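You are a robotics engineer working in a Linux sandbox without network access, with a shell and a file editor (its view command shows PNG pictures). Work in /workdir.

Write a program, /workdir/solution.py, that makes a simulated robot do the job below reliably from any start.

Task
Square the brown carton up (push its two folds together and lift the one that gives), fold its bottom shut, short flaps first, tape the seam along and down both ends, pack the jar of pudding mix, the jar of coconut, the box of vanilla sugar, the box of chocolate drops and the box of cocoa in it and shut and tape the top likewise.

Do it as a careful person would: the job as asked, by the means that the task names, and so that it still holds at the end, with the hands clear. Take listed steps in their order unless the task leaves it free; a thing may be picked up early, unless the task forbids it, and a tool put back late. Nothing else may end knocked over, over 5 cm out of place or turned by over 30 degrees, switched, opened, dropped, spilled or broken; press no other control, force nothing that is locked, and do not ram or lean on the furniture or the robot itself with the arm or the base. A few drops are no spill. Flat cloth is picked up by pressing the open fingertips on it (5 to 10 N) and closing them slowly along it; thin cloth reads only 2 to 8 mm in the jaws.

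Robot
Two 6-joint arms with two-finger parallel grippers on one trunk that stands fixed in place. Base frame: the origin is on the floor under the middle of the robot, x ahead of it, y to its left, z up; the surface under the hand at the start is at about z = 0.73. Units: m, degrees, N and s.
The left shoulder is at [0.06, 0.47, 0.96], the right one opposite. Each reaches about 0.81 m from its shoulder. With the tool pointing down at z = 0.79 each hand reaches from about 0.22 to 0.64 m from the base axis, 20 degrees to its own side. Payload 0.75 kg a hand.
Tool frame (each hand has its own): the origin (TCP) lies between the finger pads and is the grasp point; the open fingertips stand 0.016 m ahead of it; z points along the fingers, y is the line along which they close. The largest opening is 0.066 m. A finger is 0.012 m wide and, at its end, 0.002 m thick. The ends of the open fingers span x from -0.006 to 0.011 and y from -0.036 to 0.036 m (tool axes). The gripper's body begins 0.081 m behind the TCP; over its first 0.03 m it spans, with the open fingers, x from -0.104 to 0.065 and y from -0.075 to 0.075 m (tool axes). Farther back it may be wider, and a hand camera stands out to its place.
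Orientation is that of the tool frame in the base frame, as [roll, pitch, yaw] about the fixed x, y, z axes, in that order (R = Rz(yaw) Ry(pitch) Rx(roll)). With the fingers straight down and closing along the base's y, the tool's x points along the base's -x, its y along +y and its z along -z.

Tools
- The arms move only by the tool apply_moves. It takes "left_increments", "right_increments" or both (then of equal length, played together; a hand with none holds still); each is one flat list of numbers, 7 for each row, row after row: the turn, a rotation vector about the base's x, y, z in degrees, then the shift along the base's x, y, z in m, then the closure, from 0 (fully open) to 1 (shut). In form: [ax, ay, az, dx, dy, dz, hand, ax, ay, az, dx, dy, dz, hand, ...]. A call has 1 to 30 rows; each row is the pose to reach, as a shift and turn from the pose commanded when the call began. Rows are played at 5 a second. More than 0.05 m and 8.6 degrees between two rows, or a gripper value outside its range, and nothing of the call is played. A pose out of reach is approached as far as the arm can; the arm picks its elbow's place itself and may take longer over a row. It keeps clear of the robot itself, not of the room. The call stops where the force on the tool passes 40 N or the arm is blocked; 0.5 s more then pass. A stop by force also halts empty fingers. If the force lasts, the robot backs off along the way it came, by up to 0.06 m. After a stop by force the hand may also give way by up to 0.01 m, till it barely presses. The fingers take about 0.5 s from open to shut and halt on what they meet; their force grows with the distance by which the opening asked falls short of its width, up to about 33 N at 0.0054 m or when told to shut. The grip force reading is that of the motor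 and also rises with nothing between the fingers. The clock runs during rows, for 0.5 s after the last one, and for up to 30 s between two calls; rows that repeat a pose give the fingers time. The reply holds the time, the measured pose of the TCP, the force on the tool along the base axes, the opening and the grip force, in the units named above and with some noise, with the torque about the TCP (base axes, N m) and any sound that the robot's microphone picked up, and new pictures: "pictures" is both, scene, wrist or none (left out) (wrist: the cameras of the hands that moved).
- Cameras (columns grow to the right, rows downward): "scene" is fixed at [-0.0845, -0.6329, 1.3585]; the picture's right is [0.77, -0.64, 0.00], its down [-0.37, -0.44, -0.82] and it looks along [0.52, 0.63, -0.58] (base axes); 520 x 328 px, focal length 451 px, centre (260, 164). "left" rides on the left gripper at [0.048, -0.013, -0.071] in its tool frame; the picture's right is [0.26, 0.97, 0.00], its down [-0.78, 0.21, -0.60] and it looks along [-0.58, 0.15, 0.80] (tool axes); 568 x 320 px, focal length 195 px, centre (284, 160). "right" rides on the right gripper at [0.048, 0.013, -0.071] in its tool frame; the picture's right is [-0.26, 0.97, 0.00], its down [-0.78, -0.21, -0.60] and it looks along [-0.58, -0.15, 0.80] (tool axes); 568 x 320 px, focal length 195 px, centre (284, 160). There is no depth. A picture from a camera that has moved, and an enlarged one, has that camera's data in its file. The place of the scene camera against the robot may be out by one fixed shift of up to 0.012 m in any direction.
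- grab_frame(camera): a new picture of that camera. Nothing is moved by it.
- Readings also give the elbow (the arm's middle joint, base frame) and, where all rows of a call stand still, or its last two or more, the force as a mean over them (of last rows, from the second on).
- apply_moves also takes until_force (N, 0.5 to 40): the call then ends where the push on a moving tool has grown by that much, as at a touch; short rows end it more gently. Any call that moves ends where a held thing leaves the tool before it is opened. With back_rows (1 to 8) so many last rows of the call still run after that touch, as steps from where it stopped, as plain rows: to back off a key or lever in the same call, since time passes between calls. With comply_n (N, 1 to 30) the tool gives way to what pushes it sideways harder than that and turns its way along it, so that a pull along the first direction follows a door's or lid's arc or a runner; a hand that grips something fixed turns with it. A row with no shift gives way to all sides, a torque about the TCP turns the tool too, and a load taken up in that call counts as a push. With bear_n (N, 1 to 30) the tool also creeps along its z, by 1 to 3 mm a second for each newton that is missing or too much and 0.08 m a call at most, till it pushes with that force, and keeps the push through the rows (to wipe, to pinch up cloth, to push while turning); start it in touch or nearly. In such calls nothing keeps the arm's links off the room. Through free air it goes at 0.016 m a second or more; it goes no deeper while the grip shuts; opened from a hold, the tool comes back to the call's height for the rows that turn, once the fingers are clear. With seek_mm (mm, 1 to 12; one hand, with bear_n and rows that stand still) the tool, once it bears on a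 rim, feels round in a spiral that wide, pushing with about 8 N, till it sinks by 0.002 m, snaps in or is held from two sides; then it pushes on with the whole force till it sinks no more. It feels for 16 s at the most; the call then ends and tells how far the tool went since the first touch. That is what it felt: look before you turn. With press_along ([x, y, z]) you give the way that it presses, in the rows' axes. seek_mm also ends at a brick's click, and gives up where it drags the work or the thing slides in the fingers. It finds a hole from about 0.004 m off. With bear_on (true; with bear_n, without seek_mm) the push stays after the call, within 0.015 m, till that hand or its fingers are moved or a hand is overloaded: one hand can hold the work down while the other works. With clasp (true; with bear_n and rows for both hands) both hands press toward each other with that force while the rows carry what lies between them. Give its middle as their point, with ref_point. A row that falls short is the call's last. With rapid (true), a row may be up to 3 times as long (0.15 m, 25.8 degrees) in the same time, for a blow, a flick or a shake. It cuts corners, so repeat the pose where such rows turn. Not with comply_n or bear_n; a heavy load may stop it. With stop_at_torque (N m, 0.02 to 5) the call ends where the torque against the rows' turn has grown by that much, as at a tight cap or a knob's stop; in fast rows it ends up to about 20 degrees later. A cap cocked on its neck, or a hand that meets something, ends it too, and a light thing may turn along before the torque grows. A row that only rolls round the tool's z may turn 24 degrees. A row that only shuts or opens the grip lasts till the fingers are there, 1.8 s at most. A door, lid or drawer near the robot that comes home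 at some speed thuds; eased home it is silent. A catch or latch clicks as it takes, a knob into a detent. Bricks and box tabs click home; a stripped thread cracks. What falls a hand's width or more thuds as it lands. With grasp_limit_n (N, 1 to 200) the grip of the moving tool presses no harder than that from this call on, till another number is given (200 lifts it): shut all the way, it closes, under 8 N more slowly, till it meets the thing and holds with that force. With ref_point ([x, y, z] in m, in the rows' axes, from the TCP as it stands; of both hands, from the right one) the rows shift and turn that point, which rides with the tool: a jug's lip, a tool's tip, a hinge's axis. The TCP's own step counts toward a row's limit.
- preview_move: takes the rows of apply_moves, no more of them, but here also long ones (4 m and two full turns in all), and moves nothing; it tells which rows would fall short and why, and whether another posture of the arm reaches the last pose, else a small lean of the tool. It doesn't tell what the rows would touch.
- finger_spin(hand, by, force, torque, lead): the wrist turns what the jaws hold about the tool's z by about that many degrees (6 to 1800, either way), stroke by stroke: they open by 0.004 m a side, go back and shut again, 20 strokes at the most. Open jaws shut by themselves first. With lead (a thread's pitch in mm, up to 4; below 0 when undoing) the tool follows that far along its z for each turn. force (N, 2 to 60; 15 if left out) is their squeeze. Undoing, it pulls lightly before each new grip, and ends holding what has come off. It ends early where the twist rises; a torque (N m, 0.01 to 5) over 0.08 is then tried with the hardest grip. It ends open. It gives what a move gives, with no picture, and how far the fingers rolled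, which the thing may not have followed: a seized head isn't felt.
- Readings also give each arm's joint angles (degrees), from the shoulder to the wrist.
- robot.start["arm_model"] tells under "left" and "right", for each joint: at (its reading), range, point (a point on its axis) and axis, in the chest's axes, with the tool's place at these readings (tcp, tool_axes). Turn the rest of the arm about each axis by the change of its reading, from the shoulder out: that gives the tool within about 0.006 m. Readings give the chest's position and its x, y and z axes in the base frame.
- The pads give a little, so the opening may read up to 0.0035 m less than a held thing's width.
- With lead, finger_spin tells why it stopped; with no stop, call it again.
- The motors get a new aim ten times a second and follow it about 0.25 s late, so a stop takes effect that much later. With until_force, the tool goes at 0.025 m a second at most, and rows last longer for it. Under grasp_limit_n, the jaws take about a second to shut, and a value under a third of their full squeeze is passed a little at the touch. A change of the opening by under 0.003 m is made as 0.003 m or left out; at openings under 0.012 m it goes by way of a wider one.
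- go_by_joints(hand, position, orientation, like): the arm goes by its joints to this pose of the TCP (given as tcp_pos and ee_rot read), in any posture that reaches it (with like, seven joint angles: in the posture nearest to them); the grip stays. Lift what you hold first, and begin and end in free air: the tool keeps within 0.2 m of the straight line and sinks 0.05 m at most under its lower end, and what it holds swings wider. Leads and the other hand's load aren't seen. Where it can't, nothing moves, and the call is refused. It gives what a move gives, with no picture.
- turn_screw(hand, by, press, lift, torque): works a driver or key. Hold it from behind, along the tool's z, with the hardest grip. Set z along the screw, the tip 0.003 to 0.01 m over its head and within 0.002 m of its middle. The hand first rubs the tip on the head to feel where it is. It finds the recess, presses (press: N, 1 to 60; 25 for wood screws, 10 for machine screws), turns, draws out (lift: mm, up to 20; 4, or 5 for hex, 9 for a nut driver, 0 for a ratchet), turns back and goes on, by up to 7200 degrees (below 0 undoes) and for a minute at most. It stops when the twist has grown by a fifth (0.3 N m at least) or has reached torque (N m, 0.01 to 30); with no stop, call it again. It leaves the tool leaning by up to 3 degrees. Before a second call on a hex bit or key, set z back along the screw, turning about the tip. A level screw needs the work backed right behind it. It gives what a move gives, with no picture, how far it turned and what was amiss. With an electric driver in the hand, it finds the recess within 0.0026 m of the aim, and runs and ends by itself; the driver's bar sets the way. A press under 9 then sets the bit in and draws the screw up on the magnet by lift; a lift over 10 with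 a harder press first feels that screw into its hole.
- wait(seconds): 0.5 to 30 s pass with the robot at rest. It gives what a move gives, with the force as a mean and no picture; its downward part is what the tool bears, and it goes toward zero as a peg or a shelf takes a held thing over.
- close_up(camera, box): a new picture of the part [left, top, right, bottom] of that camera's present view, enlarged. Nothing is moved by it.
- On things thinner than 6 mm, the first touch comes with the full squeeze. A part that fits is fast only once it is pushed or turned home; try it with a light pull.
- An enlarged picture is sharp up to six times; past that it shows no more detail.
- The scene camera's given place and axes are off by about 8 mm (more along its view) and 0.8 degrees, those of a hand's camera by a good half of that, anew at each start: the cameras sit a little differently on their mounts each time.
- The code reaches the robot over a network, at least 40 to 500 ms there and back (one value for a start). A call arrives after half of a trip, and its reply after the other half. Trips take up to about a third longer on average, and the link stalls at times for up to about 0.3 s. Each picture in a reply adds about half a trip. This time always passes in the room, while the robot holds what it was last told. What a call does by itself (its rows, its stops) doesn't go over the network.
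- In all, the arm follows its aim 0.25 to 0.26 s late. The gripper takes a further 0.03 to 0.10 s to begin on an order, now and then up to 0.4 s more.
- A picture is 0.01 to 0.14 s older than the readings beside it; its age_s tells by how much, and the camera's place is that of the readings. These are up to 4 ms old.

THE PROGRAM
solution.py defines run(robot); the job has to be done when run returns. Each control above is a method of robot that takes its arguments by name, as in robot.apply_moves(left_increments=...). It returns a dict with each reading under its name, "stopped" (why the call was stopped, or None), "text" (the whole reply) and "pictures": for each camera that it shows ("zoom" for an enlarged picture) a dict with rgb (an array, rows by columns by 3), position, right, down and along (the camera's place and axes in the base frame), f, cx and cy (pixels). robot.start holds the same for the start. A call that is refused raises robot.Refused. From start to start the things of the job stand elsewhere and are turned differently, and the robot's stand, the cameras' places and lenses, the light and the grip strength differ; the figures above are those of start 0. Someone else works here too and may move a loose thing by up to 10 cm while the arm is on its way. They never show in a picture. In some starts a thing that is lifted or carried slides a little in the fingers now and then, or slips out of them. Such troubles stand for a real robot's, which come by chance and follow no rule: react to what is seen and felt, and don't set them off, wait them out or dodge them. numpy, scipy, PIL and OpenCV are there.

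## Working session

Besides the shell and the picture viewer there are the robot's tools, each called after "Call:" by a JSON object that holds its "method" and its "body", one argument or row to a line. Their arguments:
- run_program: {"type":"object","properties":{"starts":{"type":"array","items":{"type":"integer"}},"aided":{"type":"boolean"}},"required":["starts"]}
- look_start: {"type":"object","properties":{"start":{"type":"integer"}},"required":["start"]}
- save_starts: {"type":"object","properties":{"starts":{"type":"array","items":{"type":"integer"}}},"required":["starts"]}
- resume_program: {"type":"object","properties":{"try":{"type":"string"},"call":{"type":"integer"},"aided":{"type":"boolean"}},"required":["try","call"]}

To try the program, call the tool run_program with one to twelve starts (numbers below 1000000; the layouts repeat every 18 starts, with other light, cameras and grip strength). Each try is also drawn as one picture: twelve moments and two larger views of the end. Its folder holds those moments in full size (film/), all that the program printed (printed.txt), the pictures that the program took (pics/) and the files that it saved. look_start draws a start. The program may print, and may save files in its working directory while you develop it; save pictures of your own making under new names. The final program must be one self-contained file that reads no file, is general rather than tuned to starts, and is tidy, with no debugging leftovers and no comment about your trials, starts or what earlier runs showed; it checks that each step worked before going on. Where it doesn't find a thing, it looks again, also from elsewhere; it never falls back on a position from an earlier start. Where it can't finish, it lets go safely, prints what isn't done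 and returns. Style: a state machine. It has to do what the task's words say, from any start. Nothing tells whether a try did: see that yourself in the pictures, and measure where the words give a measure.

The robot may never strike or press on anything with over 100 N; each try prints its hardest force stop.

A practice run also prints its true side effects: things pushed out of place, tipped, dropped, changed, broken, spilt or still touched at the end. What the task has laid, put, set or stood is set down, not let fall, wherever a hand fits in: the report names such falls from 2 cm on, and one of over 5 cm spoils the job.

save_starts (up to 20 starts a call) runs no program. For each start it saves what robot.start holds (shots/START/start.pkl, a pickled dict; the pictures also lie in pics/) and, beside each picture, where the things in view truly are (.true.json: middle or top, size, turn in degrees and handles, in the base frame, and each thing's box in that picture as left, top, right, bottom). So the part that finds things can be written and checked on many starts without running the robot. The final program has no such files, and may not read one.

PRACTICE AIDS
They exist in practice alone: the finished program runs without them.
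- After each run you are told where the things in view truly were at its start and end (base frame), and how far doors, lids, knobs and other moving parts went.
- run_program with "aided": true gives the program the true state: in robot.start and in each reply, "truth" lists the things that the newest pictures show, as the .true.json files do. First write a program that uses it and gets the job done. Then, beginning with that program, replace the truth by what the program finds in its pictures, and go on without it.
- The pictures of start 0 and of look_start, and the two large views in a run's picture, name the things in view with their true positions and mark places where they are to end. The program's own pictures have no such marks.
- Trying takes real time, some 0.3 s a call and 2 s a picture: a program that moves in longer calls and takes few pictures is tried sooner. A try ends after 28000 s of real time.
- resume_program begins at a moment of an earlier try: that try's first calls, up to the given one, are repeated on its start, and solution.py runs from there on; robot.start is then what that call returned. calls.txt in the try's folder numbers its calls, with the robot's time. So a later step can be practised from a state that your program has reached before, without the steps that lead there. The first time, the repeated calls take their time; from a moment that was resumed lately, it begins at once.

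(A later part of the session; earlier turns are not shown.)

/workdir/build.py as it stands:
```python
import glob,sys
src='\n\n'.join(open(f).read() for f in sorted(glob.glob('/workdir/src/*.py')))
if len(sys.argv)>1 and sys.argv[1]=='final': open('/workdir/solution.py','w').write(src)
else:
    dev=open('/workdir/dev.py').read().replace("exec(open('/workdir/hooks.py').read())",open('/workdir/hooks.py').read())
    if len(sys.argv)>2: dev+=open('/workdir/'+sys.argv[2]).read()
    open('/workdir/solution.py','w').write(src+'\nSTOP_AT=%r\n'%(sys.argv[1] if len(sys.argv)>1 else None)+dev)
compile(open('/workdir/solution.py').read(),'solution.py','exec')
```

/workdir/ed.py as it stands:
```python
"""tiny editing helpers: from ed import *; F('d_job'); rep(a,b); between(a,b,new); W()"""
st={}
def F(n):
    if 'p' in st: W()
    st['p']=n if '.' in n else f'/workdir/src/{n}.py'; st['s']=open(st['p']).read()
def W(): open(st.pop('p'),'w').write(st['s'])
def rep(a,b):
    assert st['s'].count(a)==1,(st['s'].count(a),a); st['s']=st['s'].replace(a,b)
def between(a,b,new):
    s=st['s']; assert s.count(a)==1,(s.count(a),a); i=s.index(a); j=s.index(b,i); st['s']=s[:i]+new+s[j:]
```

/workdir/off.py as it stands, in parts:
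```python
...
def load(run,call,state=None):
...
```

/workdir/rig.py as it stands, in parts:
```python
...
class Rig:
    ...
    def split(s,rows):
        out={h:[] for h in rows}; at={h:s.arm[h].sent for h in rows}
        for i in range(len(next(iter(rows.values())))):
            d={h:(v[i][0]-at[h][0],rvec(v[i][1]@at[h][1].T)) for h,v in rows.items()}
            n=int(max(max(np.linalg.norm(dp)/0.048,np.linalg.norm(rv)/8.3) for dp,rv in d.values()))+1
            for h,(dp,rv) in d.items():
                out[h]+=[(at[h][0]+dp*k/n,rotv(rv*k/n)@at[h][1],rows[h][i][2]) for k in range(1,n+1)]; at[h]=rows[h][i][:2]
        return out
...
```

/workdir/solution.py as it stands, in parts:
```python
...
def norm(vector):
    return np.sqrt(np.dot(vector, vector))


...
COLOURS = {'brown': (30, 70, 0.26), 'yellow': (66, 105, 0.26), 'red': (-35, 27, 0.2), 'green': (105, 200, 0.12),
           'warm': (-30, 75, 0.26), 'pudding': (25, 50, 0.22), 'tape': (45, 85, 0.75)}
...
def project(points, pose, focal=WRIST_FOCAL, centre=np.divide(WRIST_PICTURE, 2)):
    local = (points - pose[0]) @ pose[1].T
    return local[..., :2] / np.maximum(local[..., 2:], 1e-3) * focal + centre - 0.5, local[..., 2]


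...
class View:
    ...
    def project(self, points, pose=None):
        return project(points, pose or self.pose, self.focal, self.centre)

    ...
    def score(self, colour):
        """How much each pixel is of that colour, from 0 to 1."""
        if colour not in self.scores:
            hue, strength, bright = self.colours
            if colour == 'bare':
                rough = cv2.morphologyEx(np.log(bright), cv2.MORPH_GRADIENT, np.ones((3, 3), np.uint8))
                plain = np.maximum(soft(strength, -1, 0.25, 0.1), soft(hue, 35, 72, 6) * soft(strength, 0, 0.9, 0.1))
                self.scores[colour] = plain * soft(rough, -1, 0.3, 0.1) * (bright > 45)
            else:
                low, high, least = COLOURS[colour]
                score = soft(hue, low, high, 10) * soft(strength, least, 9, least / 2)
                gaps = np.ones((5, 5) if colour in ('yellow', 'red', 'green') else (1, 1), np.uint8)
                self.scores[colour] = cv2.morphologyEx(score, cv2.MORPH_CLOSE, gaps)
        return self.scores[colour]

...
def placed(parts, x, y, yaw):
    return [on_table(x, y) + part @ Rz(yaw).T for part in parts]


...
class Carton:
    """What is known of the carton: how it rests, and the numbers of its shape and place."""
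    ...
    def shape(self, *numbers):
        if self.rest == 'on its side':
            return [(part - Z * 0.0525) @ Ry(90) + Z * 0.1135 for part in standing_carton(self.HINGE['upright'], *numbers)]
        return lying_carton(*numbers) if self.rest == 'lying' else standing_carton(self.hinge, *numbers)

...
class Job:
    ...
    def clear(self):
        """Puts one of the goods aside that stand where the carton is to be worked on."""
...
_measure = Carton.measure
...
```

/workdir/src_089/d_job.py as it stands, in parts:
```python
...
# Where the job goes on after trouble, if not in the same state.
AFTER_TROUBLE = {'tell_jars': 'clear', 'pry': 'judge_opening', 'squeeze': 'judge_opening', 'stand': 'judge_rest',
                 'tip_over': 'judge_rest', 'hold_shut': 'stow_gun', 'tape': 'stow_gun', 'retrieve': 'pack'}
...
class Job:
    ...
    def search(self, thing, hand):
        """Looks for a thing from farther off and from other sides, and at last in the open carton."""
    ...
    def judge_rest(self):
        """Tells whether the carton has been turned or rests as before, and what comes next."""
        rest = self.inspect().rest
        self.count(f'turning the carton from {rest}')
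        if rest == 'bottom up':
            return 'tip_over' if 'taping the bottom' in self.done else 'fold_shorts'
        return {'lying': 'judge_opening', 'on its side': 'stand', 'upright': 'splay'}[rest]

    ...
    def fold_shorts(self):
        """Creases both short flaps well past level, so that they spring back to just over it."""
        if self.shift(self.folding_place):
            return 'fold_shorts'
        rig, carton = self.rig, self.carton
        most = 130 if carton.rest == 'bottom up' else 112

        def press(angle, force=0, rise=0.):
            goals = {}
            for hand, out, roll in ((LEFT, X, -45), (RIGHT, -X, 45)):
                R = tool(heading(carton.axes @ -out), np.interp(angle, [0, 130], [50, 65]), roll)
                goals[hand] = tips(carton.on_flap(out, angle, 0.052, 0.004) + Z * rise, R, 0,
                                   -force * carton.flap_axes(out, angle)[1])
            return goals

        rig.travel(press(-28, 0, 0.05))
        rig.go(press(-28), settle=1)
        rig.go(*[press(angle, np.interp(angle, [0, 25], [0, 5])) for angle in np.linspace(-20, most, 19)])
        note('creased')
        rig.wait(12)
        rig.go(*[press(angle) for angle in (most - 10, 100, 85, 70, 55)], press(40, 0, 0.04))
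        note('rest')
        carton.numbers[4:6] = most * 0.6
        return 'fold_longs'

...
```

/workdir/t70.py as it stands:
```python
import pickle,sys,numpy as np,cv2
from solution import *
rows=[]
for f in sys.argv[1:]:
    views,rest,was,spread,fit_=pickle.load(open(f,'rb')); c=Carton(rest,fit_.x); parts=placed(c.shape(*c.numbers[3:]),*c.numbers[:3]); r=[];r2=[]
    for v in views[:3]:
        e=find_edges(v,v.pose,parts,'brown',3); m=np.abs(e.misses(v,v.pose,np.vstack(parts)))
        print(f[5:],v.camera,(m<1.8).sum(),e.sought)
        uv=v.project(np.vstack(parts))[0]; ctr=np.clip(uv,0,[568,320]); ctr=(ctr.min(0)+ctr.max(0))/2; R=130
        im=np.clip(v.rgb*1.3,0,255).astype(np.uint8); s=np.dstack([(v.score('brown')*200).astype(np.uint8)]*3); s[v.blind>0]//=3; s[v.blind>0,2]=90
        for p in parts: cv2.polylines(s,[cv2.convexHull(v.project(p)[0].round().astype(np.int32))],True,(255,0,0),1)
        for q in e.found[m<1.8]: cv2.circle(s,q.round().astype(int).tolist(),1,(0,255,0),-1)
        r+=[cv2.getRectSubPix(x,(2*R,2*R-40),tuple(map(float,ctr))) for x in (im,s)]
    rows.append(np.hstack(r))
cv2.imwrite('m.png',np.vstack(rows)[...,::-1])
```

View /workdir/m.png

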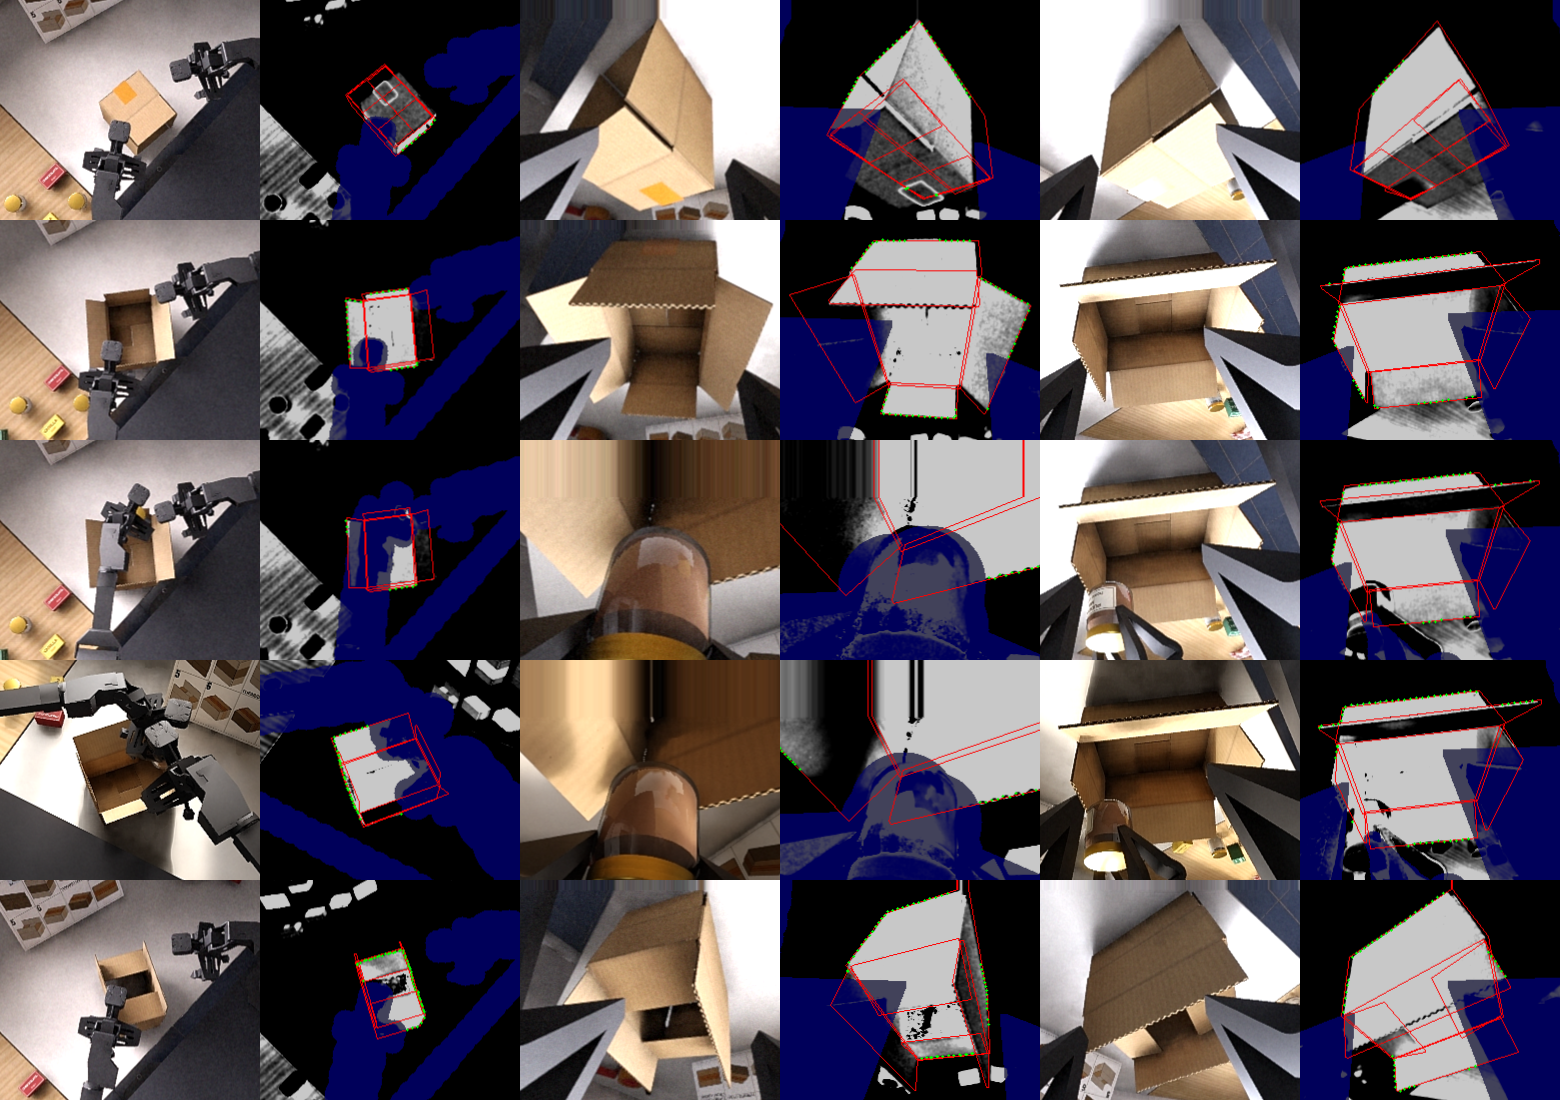

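```bash
cd /workdir && cat > t71.py <<'EOF'
import pickle,sys,glob,numpy as np,cv2
from solution import *
I=[];O=[];rng=np.random.default_rng(0)
fs=sorted(glob.glob('runs/089_start*/m*.pkl'))+sorted(glob.glob('runs/082_start*/m*.pkl'))
print(len(fs))
for f in fs:
    try: views,rest,was,spread,fit_=pickle.load(open(f,'rb'))
    except Exception as e: continue
    if fit_.quality<0.55 or len(fit_.x)!=(4 if rest=='lying' else 8): continue
    c=Carton(rest,fit_.x); parts=placed(c.shape(*c.numbers[3:]),*c.numbers[:3])
    for v in views[:3]:
        m=np.zeros_like(v.blind); ok=True
        for p in parts:
            uv,d=v.project(p)
            if d.min()<0.03: ok=False; break
            cv2.fillConvexPoly(m,cv2.convexHull(uv.round().astype(np.int32)),1)
        if not ok: continue
        hue,st,br=v.colours; A=np.dstack([hue,st,br,np.full_like(hue,int(f.split('start')[1].split('/')[0]))])
        inn=(cv2.erode(m,np.ones((7,7),np.uint8))>0)&(v.blind==0); out=(cv2.dilate(m,np.ones((25,25),np.uint8))>0)&(cv2.dilate(m,np.ones((9,9),np.uint8))==0)&(v.blind==0)
        for L,k in ((I,inn),(O,out)):
            a=A[k]
            if len(a): L.append(a[rng.integers(len(a),size=300)])
I=np.vstack(I);O=np.vstack(O); np.savez('col.npz',I=I,O=O)
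for lo,hi in ((0,30),(30,60),(60,120),(120,170),(170,200),(200,220),(220,235),(235,245),(245,253),(253,300)):
    i=I[(I[:,2]>=lo)&(I[:,2]<hi)];o=O[(O[:,2]>=lo)&(O[:,2]<hi)]
    print(lo,hi,'in %.1f%%'%(100*len(i)/len(I)),'hue',np.percentile(i[:,0],[5,50,95]).round(),'st',np.percentile(i[:,1],[5,20,50,95]).round(2),'| out %.1f%%'%(100*len(o)/len(O)),'st',np.percentile(o[:,1],[50,80,90,95]).round(2))
EOF
python t71.py 2>&1 | head -20
```

```text
609
0 30 in 6.9% hue [14. 49. 81.] st [0.15 0.31 0.51 0.84] | out 2.2% st [0.15 0.24 0.29 0.47]
30 60 in 16.9% hue [45. 55. 63.] st [0.3  0.45 0.52 0.84] | out 11.8% st [0.08 0.24 0.32 0.58]
60 120 in 48.8% hue [51. 57. 62.] st [0.35 0.4  0.44 0.67] | out 39.7% st [0.03 0.06 0.11 0.25]
120 170 in 21.0% hue [55. 60. 68.] st [0.26 0.32 0.38 0.9 ] | out 25.4% st [0.01 0.03 0.04 0.06]
170 200 in 4.8% hue [59. 63. 72.] st [0.2  0.23 0.31 0.85] | out 12.7% st [0.02 0.03 0.03 0.04]
200 220 in 1.1% hue [42. 62. 79.] st [0.15 0.2  0.23 0.66] | out 4.4% st [0.02 0.03 0.04 0.16]
220 235 in 0.3% hue [32. 61. 81.] st [0.1  0.18 0.21 0.67] | out 2.2% st [0.02 0.03 0.04 0.05]
235 245 in 0.1% hue [33. 61. 82.] st [0.11 0.15 0.2  0.64] | out 1.0% st [0.02 0.03 0.04 0.05]
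245 253 in 0.1% hue [27. 64. 89.] st [0.09 0.14 0.22 0.64] | out 0.3% st [0.03 0.05 0.09 0.1 ]
253 300 in 0.1% hue [ 31.  80. 150.] st [0.04 0.13 0.29 0.59] | out 0.4% st [0.04 0.09 0.11 0.13]
```

```bash
cd /workdir && cat > t_ed.py <<'EOF'
from ed import *
F('c_vis')
rep("""                low, high, least = COLOURS[colour]
""","""                low, high, least = COLOURS[colour]
                if colour == 'brown':  # card looks paler and yellower in bright light
                    glare = np.clip((bright - 120) / 90, 0, 1)
                    high, least = high + 10 * glare, least * (1 - 0.55 * glare)
""")
W()
EOF
python t_ed.py && python build.py None && cat > t72.py <<'EOF'
import pickle,sys,glob,numpy as np,cv2,collections
import solution as S
from solution import *
R=collections.defaultdict(list)
for f in sorted(glob.glob(f'runs/{sys.argv[1]}_start*/m*.pkl')):
    views,rest,was,spread,old=pickle.load(open(f,'rb'))
    c=Carton(rest,was); S.LAST.clear(); q=S._measure(c,views); new=max(S.LAST,key=lambda f:f.quality)
    d=np.abs(new.x-old.x); R[rest].append((old.quality,q,norm(d[:2])*1000,d[2]))
    if q<0.62 or (norm(d[:2])>0.003 or d[2]>2 or d[3:].max()>8): print(f[5:],rest,'%.2f -> %.2f'%(old.quality,q),((new.x-old.x)*np.r_[1000,1000,np.ones(len(d)-2)]).round())
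for k,v in R.items(): v=np.array(v); print(k,len(v),np.percentile(v[:,0],[5,25,50]).round(2),np.percentile(v[:,1],[5,25,50]).round(2),np.percentile(v[:,2:],90,axis=0).round(1))
EOF
time python t72.py 089 2>&1 | tail -45
```

```text
089_start38/m430.pkl upright 0.59 -> 0.60 [ 0. -1.  0. -0.  0.  0. -2.  0.]
089_start40/m203.pkl lying 0.40 -> 0.36 [ 0. -0.  0.  0.]
089_start40/m335.pkl bottom up 0.49 -> 0.48 [-0.  0.  0.  0.  0. -3. -2. -1.]
089_start41/m420.pkl upright 0.64 -> 0.74 [ -1.  -1.  -0.  -0.   1.   1.   1. -17.]
089_start43/m211.pkl lying 0.32 -> 0.30 [-0. -0. -0. -1.]
089_start43/m242.pkl bottom up 0.59 -> 0.76 [ 1. -0.  0.  1.  0. -0. -9. -1.]
089_start43/m346.pkl bottom up 0.22 -> 0.24 [ 2. -2. -3. -0.  0.  0. -6. -0.]
089_start43/m350.pkl bottom up 0.24 -> 0.22 [ 0. -2. -4. -2.  0.  4. 11. -3.]
089_start43/m398.pkl upright 0.37 -> 0.43 [-0. -1.  0. -0.  8.  0.  1. -1.]
089_start43/m421.pkl upright 0.37 -> 0.43 [ 1. -1.  0.  0.  7.  1.  1. -1.]
089_start43/m444.pkl upright 0.37 -> 0.39 [-3. -2.  2.  1.  0. -1.  5. -1.]
089_start43/m467.pkl upright 0.36 -> 0.43 [-0. -0.  0. -0.  3. -0.  1. -1.]
089_start43/m491.pkl upright 0.38 -> 0.55 [-52. -48.   1.   1.   0.  -8.  20.  -3.]
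089_start44/m359.pkl bottom up 0.40 -> 0.40 [-0.  0.  0.  0.  0.  0. -2. -0.]
089_start46/m170.pkl lying 0.67 -> 0.76 [ 2.  3. -1. -0.]
089_start46/m208.pkl lying 0.70 -> 0.79 [ 2.  4. -1.  0.]
089_start46/m423.pkl bottom up 0.38 -> 0.37 [-0.  0. -0. -0. -1. -0. -2.  2.]
089_start46/m516.pkl upright 0.52 -> 0.62 [-0.  1. -0.  0.  1. -1. -0. -0.]
089_start48/m368.pkl bottom up 0.30 -> 0.30 [ 3. 24.  3.  5.  2.  2. -6.  2.]
089_start48/m386.pkl on its side 0.33 -> 0.34 [-0.  0.  0.  0. -0. -0.  0.  0.]
089_start48/m415.pkl upright 0.57 -> 0.57 [ 0. -1.  0.  0. -0.  0. -0. -0.]
089_start48/m439.pkl upright 0.60 -> 0.61 [ 0.  0.  0. -0.  0.  0. -0.  1.]
089_start51/m186.pkl lying 0.20 -> 0.18 [0. 0. 0. 0.]
089_start51/m323.pkl bottom up 0.41 -> 0.40 [-1. -0.  0.  1. -1. -0. -2. -0.]
089_start51/m369.pkl upright 0.58 -> 0.69 [-3.  3. -0. -0.  1. -3.  3.  1.]
089_start53/m326.pkl bottom up 0.26 -> 0.25 [ 27. -39.  92.   4.   2.   3. -10.  -3.]
lying 64 [0.67 0.75 0.79] [0.66 0.76 0.79] [1.9 0.3]
bottom up 77 [0.36 0.73 0.77] [0.36 0.73 0.78] [1.1 0.4]
on its side 6 [0.43 0.71 0.71] [0.42 0.68 0.74] [1.  0.1]
upright 161 [0.56 0.68 0.74] [0.62 0.72 0.78] [0.9 0.3]
real	0m50.778s
user	0m48.460s
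sys	0m1.001s
```

```bash
cd /workdir && python t70.py runs/089_start43/m384.pkl runs/089_start43/m398.pkl runs/089_start48/m415.pkl runs/089_start38/m430.pkl | tr '\n' ';'
```

```text
089_start43/m384.pkl scene 39 43;089_start43/m384.pkl left 66 99;089_start43/m384.pkl right 50 95;089_start43/m398.pkl scene 21 25;089_start43/m398.pkl left 29 92;089_start43/m398.pkl right 41 92;089_start48/m415.pkl scene 35 35;089_start48/m415.pkl left 61 86;089_start48/m415.pkl right 29 95;089_start38/m430.pkl scene 36 43;089_start38/m430.pkl left 47 105;089_start38/m430.pkl right 58 91;
```

View /workdir/m.png

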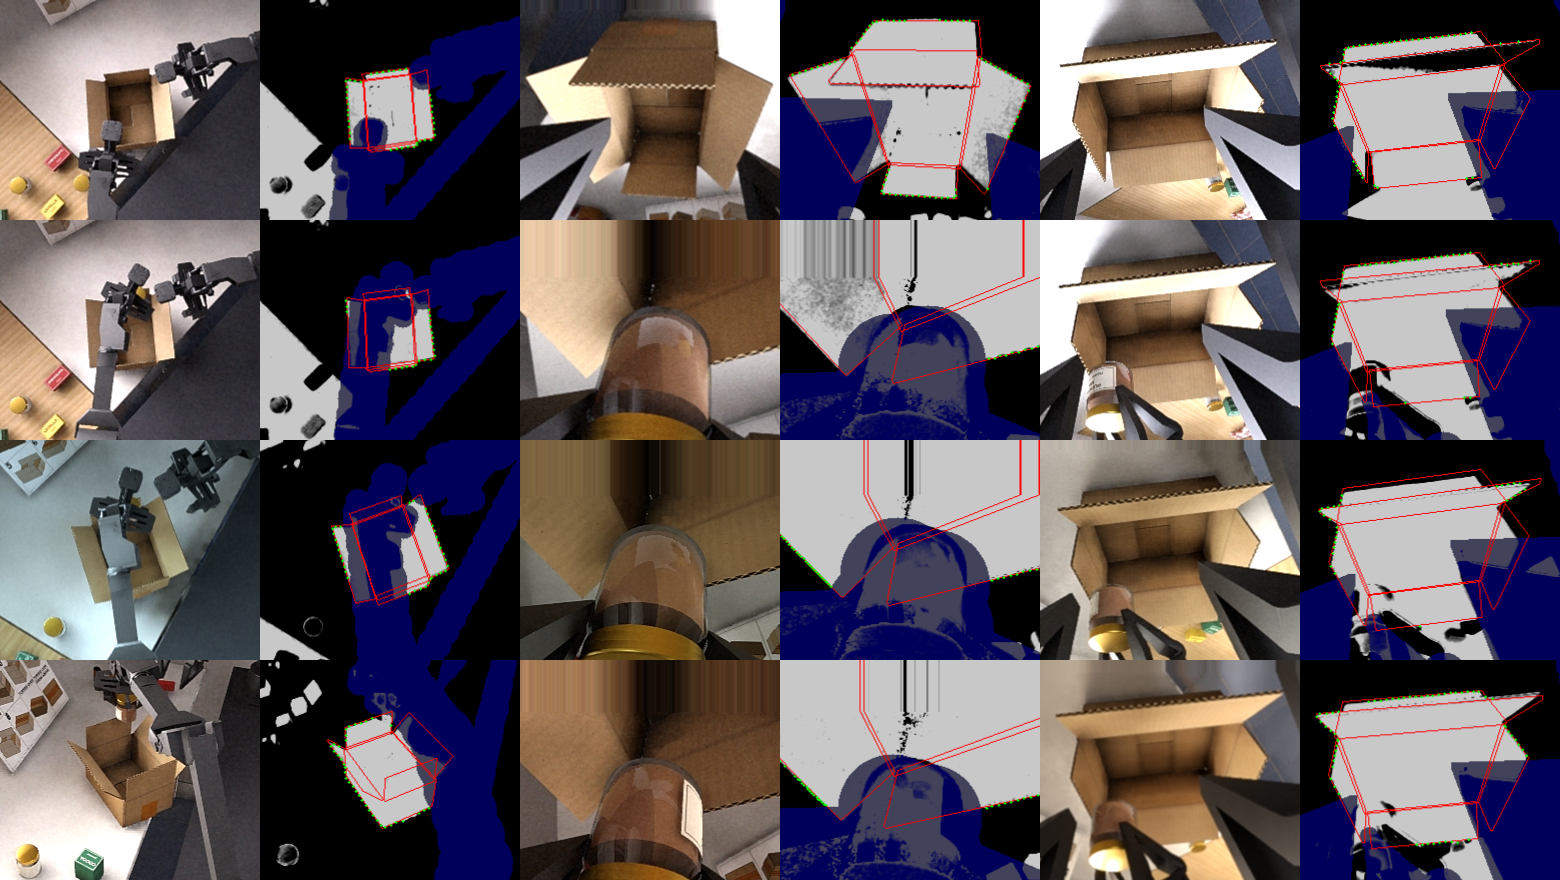

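```bash
cd /workdir && grep -nE "^== (position|pry|judge_op|squeeze|stand)|over|pin |lifted|measured.*lying|slid" runs/089_start46/log.txt | cut -c1-150 | head -40; for d in runs/089_start*; do echo "${d#*start}: $(grep -oE '^== [a-z_]+' $d/log.txt | cut -c4- | uniq -c | awk '{printf "%s%s ",$2,($1>1?"*"$1:"")}' | sed 's/survey tell_jars //; s/judge_opening/jo/g; s/judge_rest/jr/g; s/fetch_gun hold_shut tape stow_gun judge_tape/TAPE/g; s/fold_shorts/fs/g; s/fold_longs/fl/g')"; done
```

```text
27:== position call 126 t 214 real 298 cpu 16
28:   measured #130 lying q 0.77/1 [ 0.323 -0.134] [16.  1.] err [ 3.3 -0.2  0.3] w=2.0
29:   slid #136 10.8 |  | lag [-4.  2. -2.] [-4. -2. -0.] F 8 26
30:== position call 138 t 237 real 323 cpu 16
31:   measured #142 lying q 0.76/1 [ 0.427 -0.061] [-3.  2.] err [0.4 1.1 0.4] w=2.0
32:== pry call 143 t 243 real 329 cpu 16
33:   over #151 [-129.2   -3.7    5. ] 0.4 |  | lag [ 1.  1. -1.] [ 1. -2.  2.] F 4 24
34:   pin #154 [-121.2   -2.1    2.1] | w=2.0 at [ 0.426 -0.062 -2.884  0.112] | lag [-0.  3. -1.] [ 2. -2.  2.] F 23 23
35:   lifted #156 | bB=-0.5 fT=1.1 lT=-0.6 w=2.1 at [ 0.442 -0.031 -6.478  0.079] | lag [-1.  2. -2.] [ 1. -0.  1.] F 28 9
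36:== judge_opening call 161 t 274 real 360 cpu 17
37:   measured #165 lying q 0.75/1 [ 0.441 -0.03 ] [-6.  2.] err [-0.8  0.9  0.7] bB=-0.5 fT=1.1 lT=-0.6 w=2.1
38:== position call 166 t 279 real 366 cpu 17
39:   measured #170 lying q 0.67/4 [ 0.441 -0.03 ] [-6.  2.] err [-0.3  1.3  0.6] bB=-0.5 fT=1.1 lT=-0.6 w=2.1
40:   slid #177 10.4 |  | lag [-3.  1. -2.] [-1.  2.  0.] F 8 18
41:== position call 179 t 295 real 384 cpu 17
42:   measured #183 lying q 0.77/1 [ 0.432 -0.056] [-0.  2.] err [0.4 0.8 0.5] bB=-0.5 fT=1.0 lT=-0.6 w=2.0
43:== pry call 184 t 301 real 392 cpu 17
44:   over #189 [-129.5   -4.3    6.2] 0.2 |  | lag [1. 1. 0.] [ 1. -0.  2.] F 16 17
45:   pin #192 [-119.6   -4.8    2.3] | bB=-0.5 fT=1.0 lT=-0.6 w=2.0 at [ 0.432 -0.057 -0.594  0.071] | lag [ 1.  0. -1.] [ 1. -0.  2.] F 19 18
46:   lifted #194 | bB=-0.4 fT=1.1 lB=0.4 lT=-0.8 w=2.8 at [ 0.447 -0.022 -4.295  0.505] | lag [-1.  1. -3.] [-1.  1.  0.] F 20 10
47:== judge_opening call 199 t 330 real 422 cpu 17
48:   measured #203 lying q 0.81/1 [ 0.447 -0.02 ] [-4.  3.] err [-0.7  1.5  0.5] bB=-0.4 fT=1.1 lB=0.4 lT=-0.8 w=2.8
49:== position call 204 t 336 real 430 cpu 18
50:   measured #208 lying q 0.70/1 [ 0.447 -0.02 ] [-4.  3.] err [0.2 1.5 0.4] bB=-0.4 fT=1.1 lB=0.4 lT=-0.8 w=2.8
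51:   slid #215 10.6 |  | lag [-3.  2. -2.] [-2.  2. -0.] F 9 19
52:== position call 217 t 352 real 451 cpu 18
53:   measured #221 lying q 0.75/1 [ 0.429 -0.058] [-1.  2.] err [1.  1.1 0.3] bB=-0.4 fT=1.1 lT=-0.8 w=2.0
54:== pry call 222 t 358 real 459 cpu 18
55:   over #230 [-131.2   -5.2    5.2] 0.3 |  | lag [-1. -0. -1.] [ 0. -1.  2.] F 3 23
56:   pin #233 [-121.5   -4.5    2.1] | bB=-0.4 fT=1.1 lT=-0.8 w=2.1 at [ 0.429 -0.06  -0.856  0.086] | lag [-1.  0. -1.] [ 0. -1.  2.] F 20 22
57:   lifted #235 | bB=-3.5 fB=-5.3 fT=1.8 lT=-0.8 rB=6.8 w=41.1 at [ 0.431 -0.043  0.083 15.89 ] | lag [-2.  0. -1.] [-2. -1. -1.] F 18 12
58:== judge_opening call 240 t 389 real 500 cpu 18
59:   measured #244 lying q 0.73/1 [ 0.432 -0.052] [-1. 13.] err [ 1.3 -0.8  0.8] bB=0.4 fT=1.3 lB=-0.4 lT=-0.8 rB=0.5 w=13.7
60:== squeeze call 245 t 394 real 508 cpu 18
67:== judge_opening call 266 t 445 real 581 cpu 19
68:   measured #270 lying q 0.68/1 [ 0.436 -0.049] [-0. 92.] err [1.8 2.6 0.2] bB=0.4 fT=1.1 lB=-0.4 lT=-0.7 rB=0.5 rT=0.8 w=92.5
69:== stand call 271 t 450 real 588 cpu 19
134:== tip_over call 409 t 706 real 979 cpu 23
143:== stand call 424 t 736 real 1034 cpu 25
36: clear*6 position*2 pry jo squeeze jo stand jr fs fl*2 TAPE tip_over jr stand jr splay*2 pack*6 fs*2 fl*2 TAPE finish 
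38: clear recover clear*5 position*2 pry recover jo position pry jo squeeze jo stand jr fs fl*2 TAPE tip_over jr stand jr splay*2 pack*6 fs*2 fl*2 TAPE finish 
40: clear*6 position*2 pry jo squeeze jo stand jr fs fl*2 TAPE tip_over jr stand jr splay*2 pack*6 fs*2 fl*2 TAPE finish 
41: clear*5 position*2 pry recover jo position pry jo squeeze jo stand jr fs fl*2 TAPE tip_over jr stand jr splay*2 pack*6 fs*2 fl*2 TAPE finish 
42: clear*5 position*3 pry jo squeeze jo stand jr fs fl*2 TAPE tip_over jr stand jr splay*2 pack*6 fs*2 fl*2 TAPE finish 
43: clear*7 position*2 pry jo squeeze jo stand jr fs fl*2 TAPE tip_over jr stand jr splay*2 pack recover pack recover pack recover pack recover pack recover pack finish 
44: clear*7 position*2 pry jo squeeze jo stand jr fs fl*2 TAPE tip_over jr stand jr splay*2 pack*6 fs*2 fl*2 TAPE finish 
46: clear*6 position*2 pry jo position*2 pry jo position*2 pry jo squeeze jo stand jr fs fl*2 TAPE tip_over jr stand jr splay*2 pack*6 fs*2 fl*2 TAPE finish 
48: clear*7 position*3 pry jo squeeze jo stand jr fs fl*2 TAPE tip_over jr stand jr splay*2 pack*6 fs*2 fl*2 TAPE finish 
49: clear*6 position*3 pry jo squeeze jo stand jr fs fl*2 TAPE tip_over jr stand jr splay*2 pack*6 fs*2 fl*2 TAPE finish 
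51: clear*5 position*2 pry jo squeeze jo stand jr fs fl*2 TAPE tip_over jr stand jr splay*2 pack*6 fs*2 fl*2 TAPE finish 
53: clear*5 position*2 pry jo squeeze jo stand jr fs fl*2 TAPE tip_over jr stand jr splay*2 pack*6 fs*2 fl*2 TAPE finish 
```

```bash
cd /workdir && cat > t73.py <<'EOF'
import re,sys,glob,numpy as np
for f in sorted(sum([glob.glob(f'runs/{r}_start*/log.txt') for r in sys.argv[1:]],[])):
    L=open(f).read().split('\n'); P=None
    num=lambda s:np.array(s.split(),float)
    for l in L:
        if l.startswith('   measured') and 'err' in l: E=num(re.search(r'err \[([^]]*)\]',l)[1])
        if l.startswith('   over'): G=float(re.search(r'\] +([-\d.]+) \|',l)[1])
        if l.startswith('   pin') and ' at [' in l: P=num(re.search(r'\[([^]]*)\]',l)[1]); A=num(re.search(r' at \[([^]]*)\]',l)[1]); F=l.split(' F ')[1]
        if l.startswith('   lifted') and ' at [' in l:
            B=num(re.search(r' at \[([^]]*)\]',l)[1]); w=re.search(r'w=([\d.]+)',l)[1]
            print(f[5:16].replace('_start',' ').strip('/'),'y%.2f'%A[1],'err',E[:2],'pin',P,'g',G,'F',F,'slid',((B-A)[:3]*[1000,1000,1]).round(),'w',w,'tilt %.0f'%B[3],'F',l.split(' F ')[1])
EOF
python t73.py 089 082 079 | tr -s ' ' | head -50
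```

```text
079 0 y-0.12 err [-5.7 -0.1] pin [-122.5 -4.3 1.8] g 0.4 F 17 22 slid [ 3. 19. 1.] w 42.0 tilt 16 F 20 16
079 15 y-0.15 err [-0.3 -1.4] pin [-120.3 -5.6 2.6] g 0.4 F 22 17 slid [ 1. 18. 0.] w 43.4 tilt 23 F 21 13
079 17 y-0.14 err [ 0.7 -4.7] pin [-120.5 -3.8 2.5] g 2.3 F 19 29 slid [ 2. 21. 2.] w 43.6 tilt 17 F 20 10
079 2 y-0.08 err [ 0.7 -1. ] pin [-120.3 -2.3 2.5] g -0.6 F 17 26 slid [ 3. 16. 1.] w 38.5 tilt 15 F 19 13
079 4 y-0.15 err [-2. -7.4] pin [-121.5 -3. 2.5] g -0.1 F 22 25 slid [0. 1. 0.] w 43.3 tilt 2 F 20 12
079 5 y-0.12 err [7.1 4.6] pin [-119.2 -5.3 2.4] g 0.8 F 17 22 slid [ 3. 20. 1.] w 42.3 tilt 17 F 18 13
079 6 y-0.09 err [ 0.3 -5.8] pin [-121.6 -4. 2.4] g -0.6 F 19 15 slid [ 1. 17. 0.] w 41.8 tilt 22 F 19 15
079 8 y-0.13 err [6.4 0.1] pin [-120.4 -4.2 2.7] g 0.1 F 23 18 slid [ 1. 21. -0.] w 44.1 tilt 17 F 24 11
082 19 y-0.15 err [ 0.5 -2.4] pin [-122.1 -3.1 2.2] g 0.5 F 20 27 slid [ 3. 18. 1.] w 44.3 tilt 17 F 20 12
082 21 y-0.14 err [-2.5 -8.3] pin [-119.6 -3.8 2.7] g 0.6 F 21 31 slid [2. 4. 1.] w 43.6 tilt 1 F 22 12
082 24 y-0.09 err [-1.6 -5.4] pin [-120.7 -2.3 2. ] g -0.5 F 19 20 slid [ 2. 20. 1.] w 42.4 tilt 17 F 19 10
082 25 y-0.15 err [ 9.9 -5.2] pin [-119.7 -3.5 2.9] g 1.2 F 26 23 slid [2. 3. 1.] w 43.4 tilt 1 F 23 12
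082 27 y-0.10 err [-5.8 -3.8] pin [-118.3 -2.6 2.1] g 0.2 F 23 24 slid [ 3. 15. 0.] w 39.8 tilt 21 F 22 12
082 28 y-0.06 err [2.4 0.1] pin [-122.2 -4.9 2.2] g -0.6 F 19 23 slid [ 2. 17. 1.] w 40.5 tilt 16 F 20 12
082 29 y-0.13 err [-3.7 -1.9] pin [-120.5 -4.7 2.6] g 1.2 F 17 24 slid [ 3. 21. 2.] w 43.8 tilt 17 F 18 10
082 30 y-0.14 err [ -0.7 -10. ] pin [-121.9 -4. 2.8] g 0.7 F 20 24 slid [1. 3. 0.] w 43.6 tilt 2 F 22 13
082 31 y-0.15 err [ 6.1 -2.5] pin [-122.2 -3.9 2.2] g 2.8 F 23 32 slid [0. 1. 0.] w 42.9 tilt 2 F 22 11
082 32 y-0.16 err [-4.7 1.3] pin [-123.6 -2.8 1.8] g 0.0 F 22 17 slid [ 0. 0. -0.] w 45.3 tilt 1 F 20 12
082 34 y-0.13 err [7.2 4.9] pin [-122. -4.9 2.4] g 1.0 F 18 26 slid [1. 3. 0.] w 44.0 tilt 1 F 19 12
082 35 y-0.15 err [-1.7 -2.1] pin [-120.7 -4.5 2.7] g 1.1 F 20 24 slid [ 2. 19. 1.] w 43.3 tilt 17 F 21 14
089 36 y-0.13 err [-2.9 -0.3] pin [-123.1 -4.2 2. ] g 0.1 F 17 22 slid [ 2. 19. 1.] w 44.2 tilt 17 F 19 16
089 38 y-0.08 err [ 0.3 -1. ] pin [-122.2 -3.7 2.1] g 1.8 F 19 31 slid [ 2. 18. 1.] w 42.7 tilt 17 F 18 11
089 40 y-0.15 err [-6.9 -2.9] pin [-119.5 -3.5 2.3] g 0.8 F 25 24 slid [ 2. 19. 1.] w 44.5 tilt 17 F 20 12
089 41 y-0.12 err [1.9 5. ] pin [-121.8 -5.6 1.9] g 1.1 F 19 29 slid [ 2. 18. 1.] w 43.1 tilt 17 F 19 12
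089 42 y-0.09 err [-0.5 -5.5] pin [-120. -2.6 2. ] g -0.1 F 25 17 slid [ 1. 18. 0.] w 42.9 tilt 23 F 23 11
089 43 y-0.15 err [ 8. -5.7] pin [-120. -3. 2.9] g 2.6 F 19 28 slid [1. 3. 0.] w 43.2 tilt 2 F 20 12
089 44 y-0.13 err [ 4. -3.9] pin [-119.5 -4.4 2.4] g -0.4 F 21 15 slid [ 2. 20. 1.] w 43.7 tilt 17 F 20 13
089 46 y-0.06 err [0.4 1.1] pin [-121.2 -2.1 2.1] g 0.4 F 23 23 slid [16. 31. -4.] w 2.1 tilt 0 F 28 9
089 46 y-0.06 err [0.4 0.8] pin [-119.6 -4.8 2.3] g 0.2 F 19 18 slid [15. 35. -4.] w 2.8 tilt 1 F 20 10
089 46 y-0.06 err [1. 1.1] pin [-121.5 -4.5 2.1] g 0.3 F 20 22 slid [ 2. 17. 1.] w 41.1 tilt 16 F 18 12
089 48 y-0.15 err [-1.1 -5.9] pin [-122.2 -3.6 2.5] g 0.1 F 20 17 slid [ 4. 23. 1.] w 44.0 tilt 17 F 21 14
089 49 y-0.15 err [ 6.3 -3.2] pin [-122. -3.6 2.8] g 1.7 F 20 24 slid [0. 2. 0.] w 43.3 tilt 2 F 20 11
089 51 y-0.15 err [ 1.1 -2.5] pin [-120.1 -4.7 2.6] g 0.6 F 21 26 slid [ 2. 19. 0.] w 43.6 tilt 23 F 21 12
089 53 y-0.14 err [-0.6 -5.2] pin [-119.5 -3.4 2.4] g 1.1 F 20 29 slid [ 1. 18. 0.] w 42.9 tilt 23 F 18 13
```

```bash
cd /workdir && cat > t73.py <<'EOF'
import re,sys,glob,numpy as np
o=[]
for f in sorted(sum([glob.glob(f'runs/{r}_start*/log.txt') for r in sys.argv[1:]],[])):
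    L=open(f).read().split('\n'); P=None
    num=lambda s:np.array(s.split(),float)
    for l in L:
        if l.startswith('   measured') and 'err' in l: E=num(re.search(r'err \[([^]]*)\]',l)[1]); M=num(re.search(r'\[([^]]*)\]',l)[1])
        if l.startswith('   pin') and ' at [' in l: P=num(re.search(r'\[([^]]*)\]',l)[1]); A=num(re.search(r' at \[([^]]*)\]',l)[1])
        if l.startswith('   lifted') and ' at [' in l:
            w=float(re.search(r'w=([\d.]+)',l)[1])
            o.append(f"{f[5:16].replace('_start',':').strip('/')} pin {P[0]:.1f} push {(A[0]-M[0])*1000+E[0]:.1f}{' FAIL'*(w<10)}")
print('; '.join(o))
EOF
python t73.py 089 082 079
```

```text
079:0 pin -122.5 push 0.3; 079:15 pin -120.3 push 1.7; 079:17 pin -120.5 push 3.7; 079:2 pin -120.3 push 3.7; 079:4 pin -121.5 push 3.0; 079:5 pin -119.2 push 5.1; 079:6 pin -121.6 push 3.3; 079:8 pin -120.4 push 2.4; 082:19 pin -122.1 push 0.5; 082:21 pin -119.6 push 3.5; 082:24 pin -120.7 push 0.4; 082:25 pin -119.7 push 0.9; 082:27 pin -118.3 push 3.2; 082:28 pin -122.2 push 0.4; 082:29 pin -120.5 push 2.3; 082:30 pin -121.9 push 0.3; 082:31 pin -122.2 push 0.1; 082:32 pin -123.6 push 0.3; 082:34 pin -122.0 push 1.2; 082:35 pin -120.7 push 1.3; 089:36 pin -123.1 push 0.1; 089:38 pin -122.2 push -0.7; 089:40 pin -119.5 push 2.1; 089:41 pin -121.8 push -0.1; 089:42 pin -120.0 push 1.5; 089:43 pin -120.0 push -0.0; 089:44 pin -119.5 push 2.0; 089:46 pin -121.2 push -0.6 FAIL; 089:46 pin -119.6 push 0.4 FAIL; 089:46 pin -121.5 push 1.0; 089:48 pin -122.2 push 0.9; 089:49 pin -122.0 push -0.7; 089:51 pin -120.1 push 2.1; 089:53 pin -119.5 push 4.4
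--
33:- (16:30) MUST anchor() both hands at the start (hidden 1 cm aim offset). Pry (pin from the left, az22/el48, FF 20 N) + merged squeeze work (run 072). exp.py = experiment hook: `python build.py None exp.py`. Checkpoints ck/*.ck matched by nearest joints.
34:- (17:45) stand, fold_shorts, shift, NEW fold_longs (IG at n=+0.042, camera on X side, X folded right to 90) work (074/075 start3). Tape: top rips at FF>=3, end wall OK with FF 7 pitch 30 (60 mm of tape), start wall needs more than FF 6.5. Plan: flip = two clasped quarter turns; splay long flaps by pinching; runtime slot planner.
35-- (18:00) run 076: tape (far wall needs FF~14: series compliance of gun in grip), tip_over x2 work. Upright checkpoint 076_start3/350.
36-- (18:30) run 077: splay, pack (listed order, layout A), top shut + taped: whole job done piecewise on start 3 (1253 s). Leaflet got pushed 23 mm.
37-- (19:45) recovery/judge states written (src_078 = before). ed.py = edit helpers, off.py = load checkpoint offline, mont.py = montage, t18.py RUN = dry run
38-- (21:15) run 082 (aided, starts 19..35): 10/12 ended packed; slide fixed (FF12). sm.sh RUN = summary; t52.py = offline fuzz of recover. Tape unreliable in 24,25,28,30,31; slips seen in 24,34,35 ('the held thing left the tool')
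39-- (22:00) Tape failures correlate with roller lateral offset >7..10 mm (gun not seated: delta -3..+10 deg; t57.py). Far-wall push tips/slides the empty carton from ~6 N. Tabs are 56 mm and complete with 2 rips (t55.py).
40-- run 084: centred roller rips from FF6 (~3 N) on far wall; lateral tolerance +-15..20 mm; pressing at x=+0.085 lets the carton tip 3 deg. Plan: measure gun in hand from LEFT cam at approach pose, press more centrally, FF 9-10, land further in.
```

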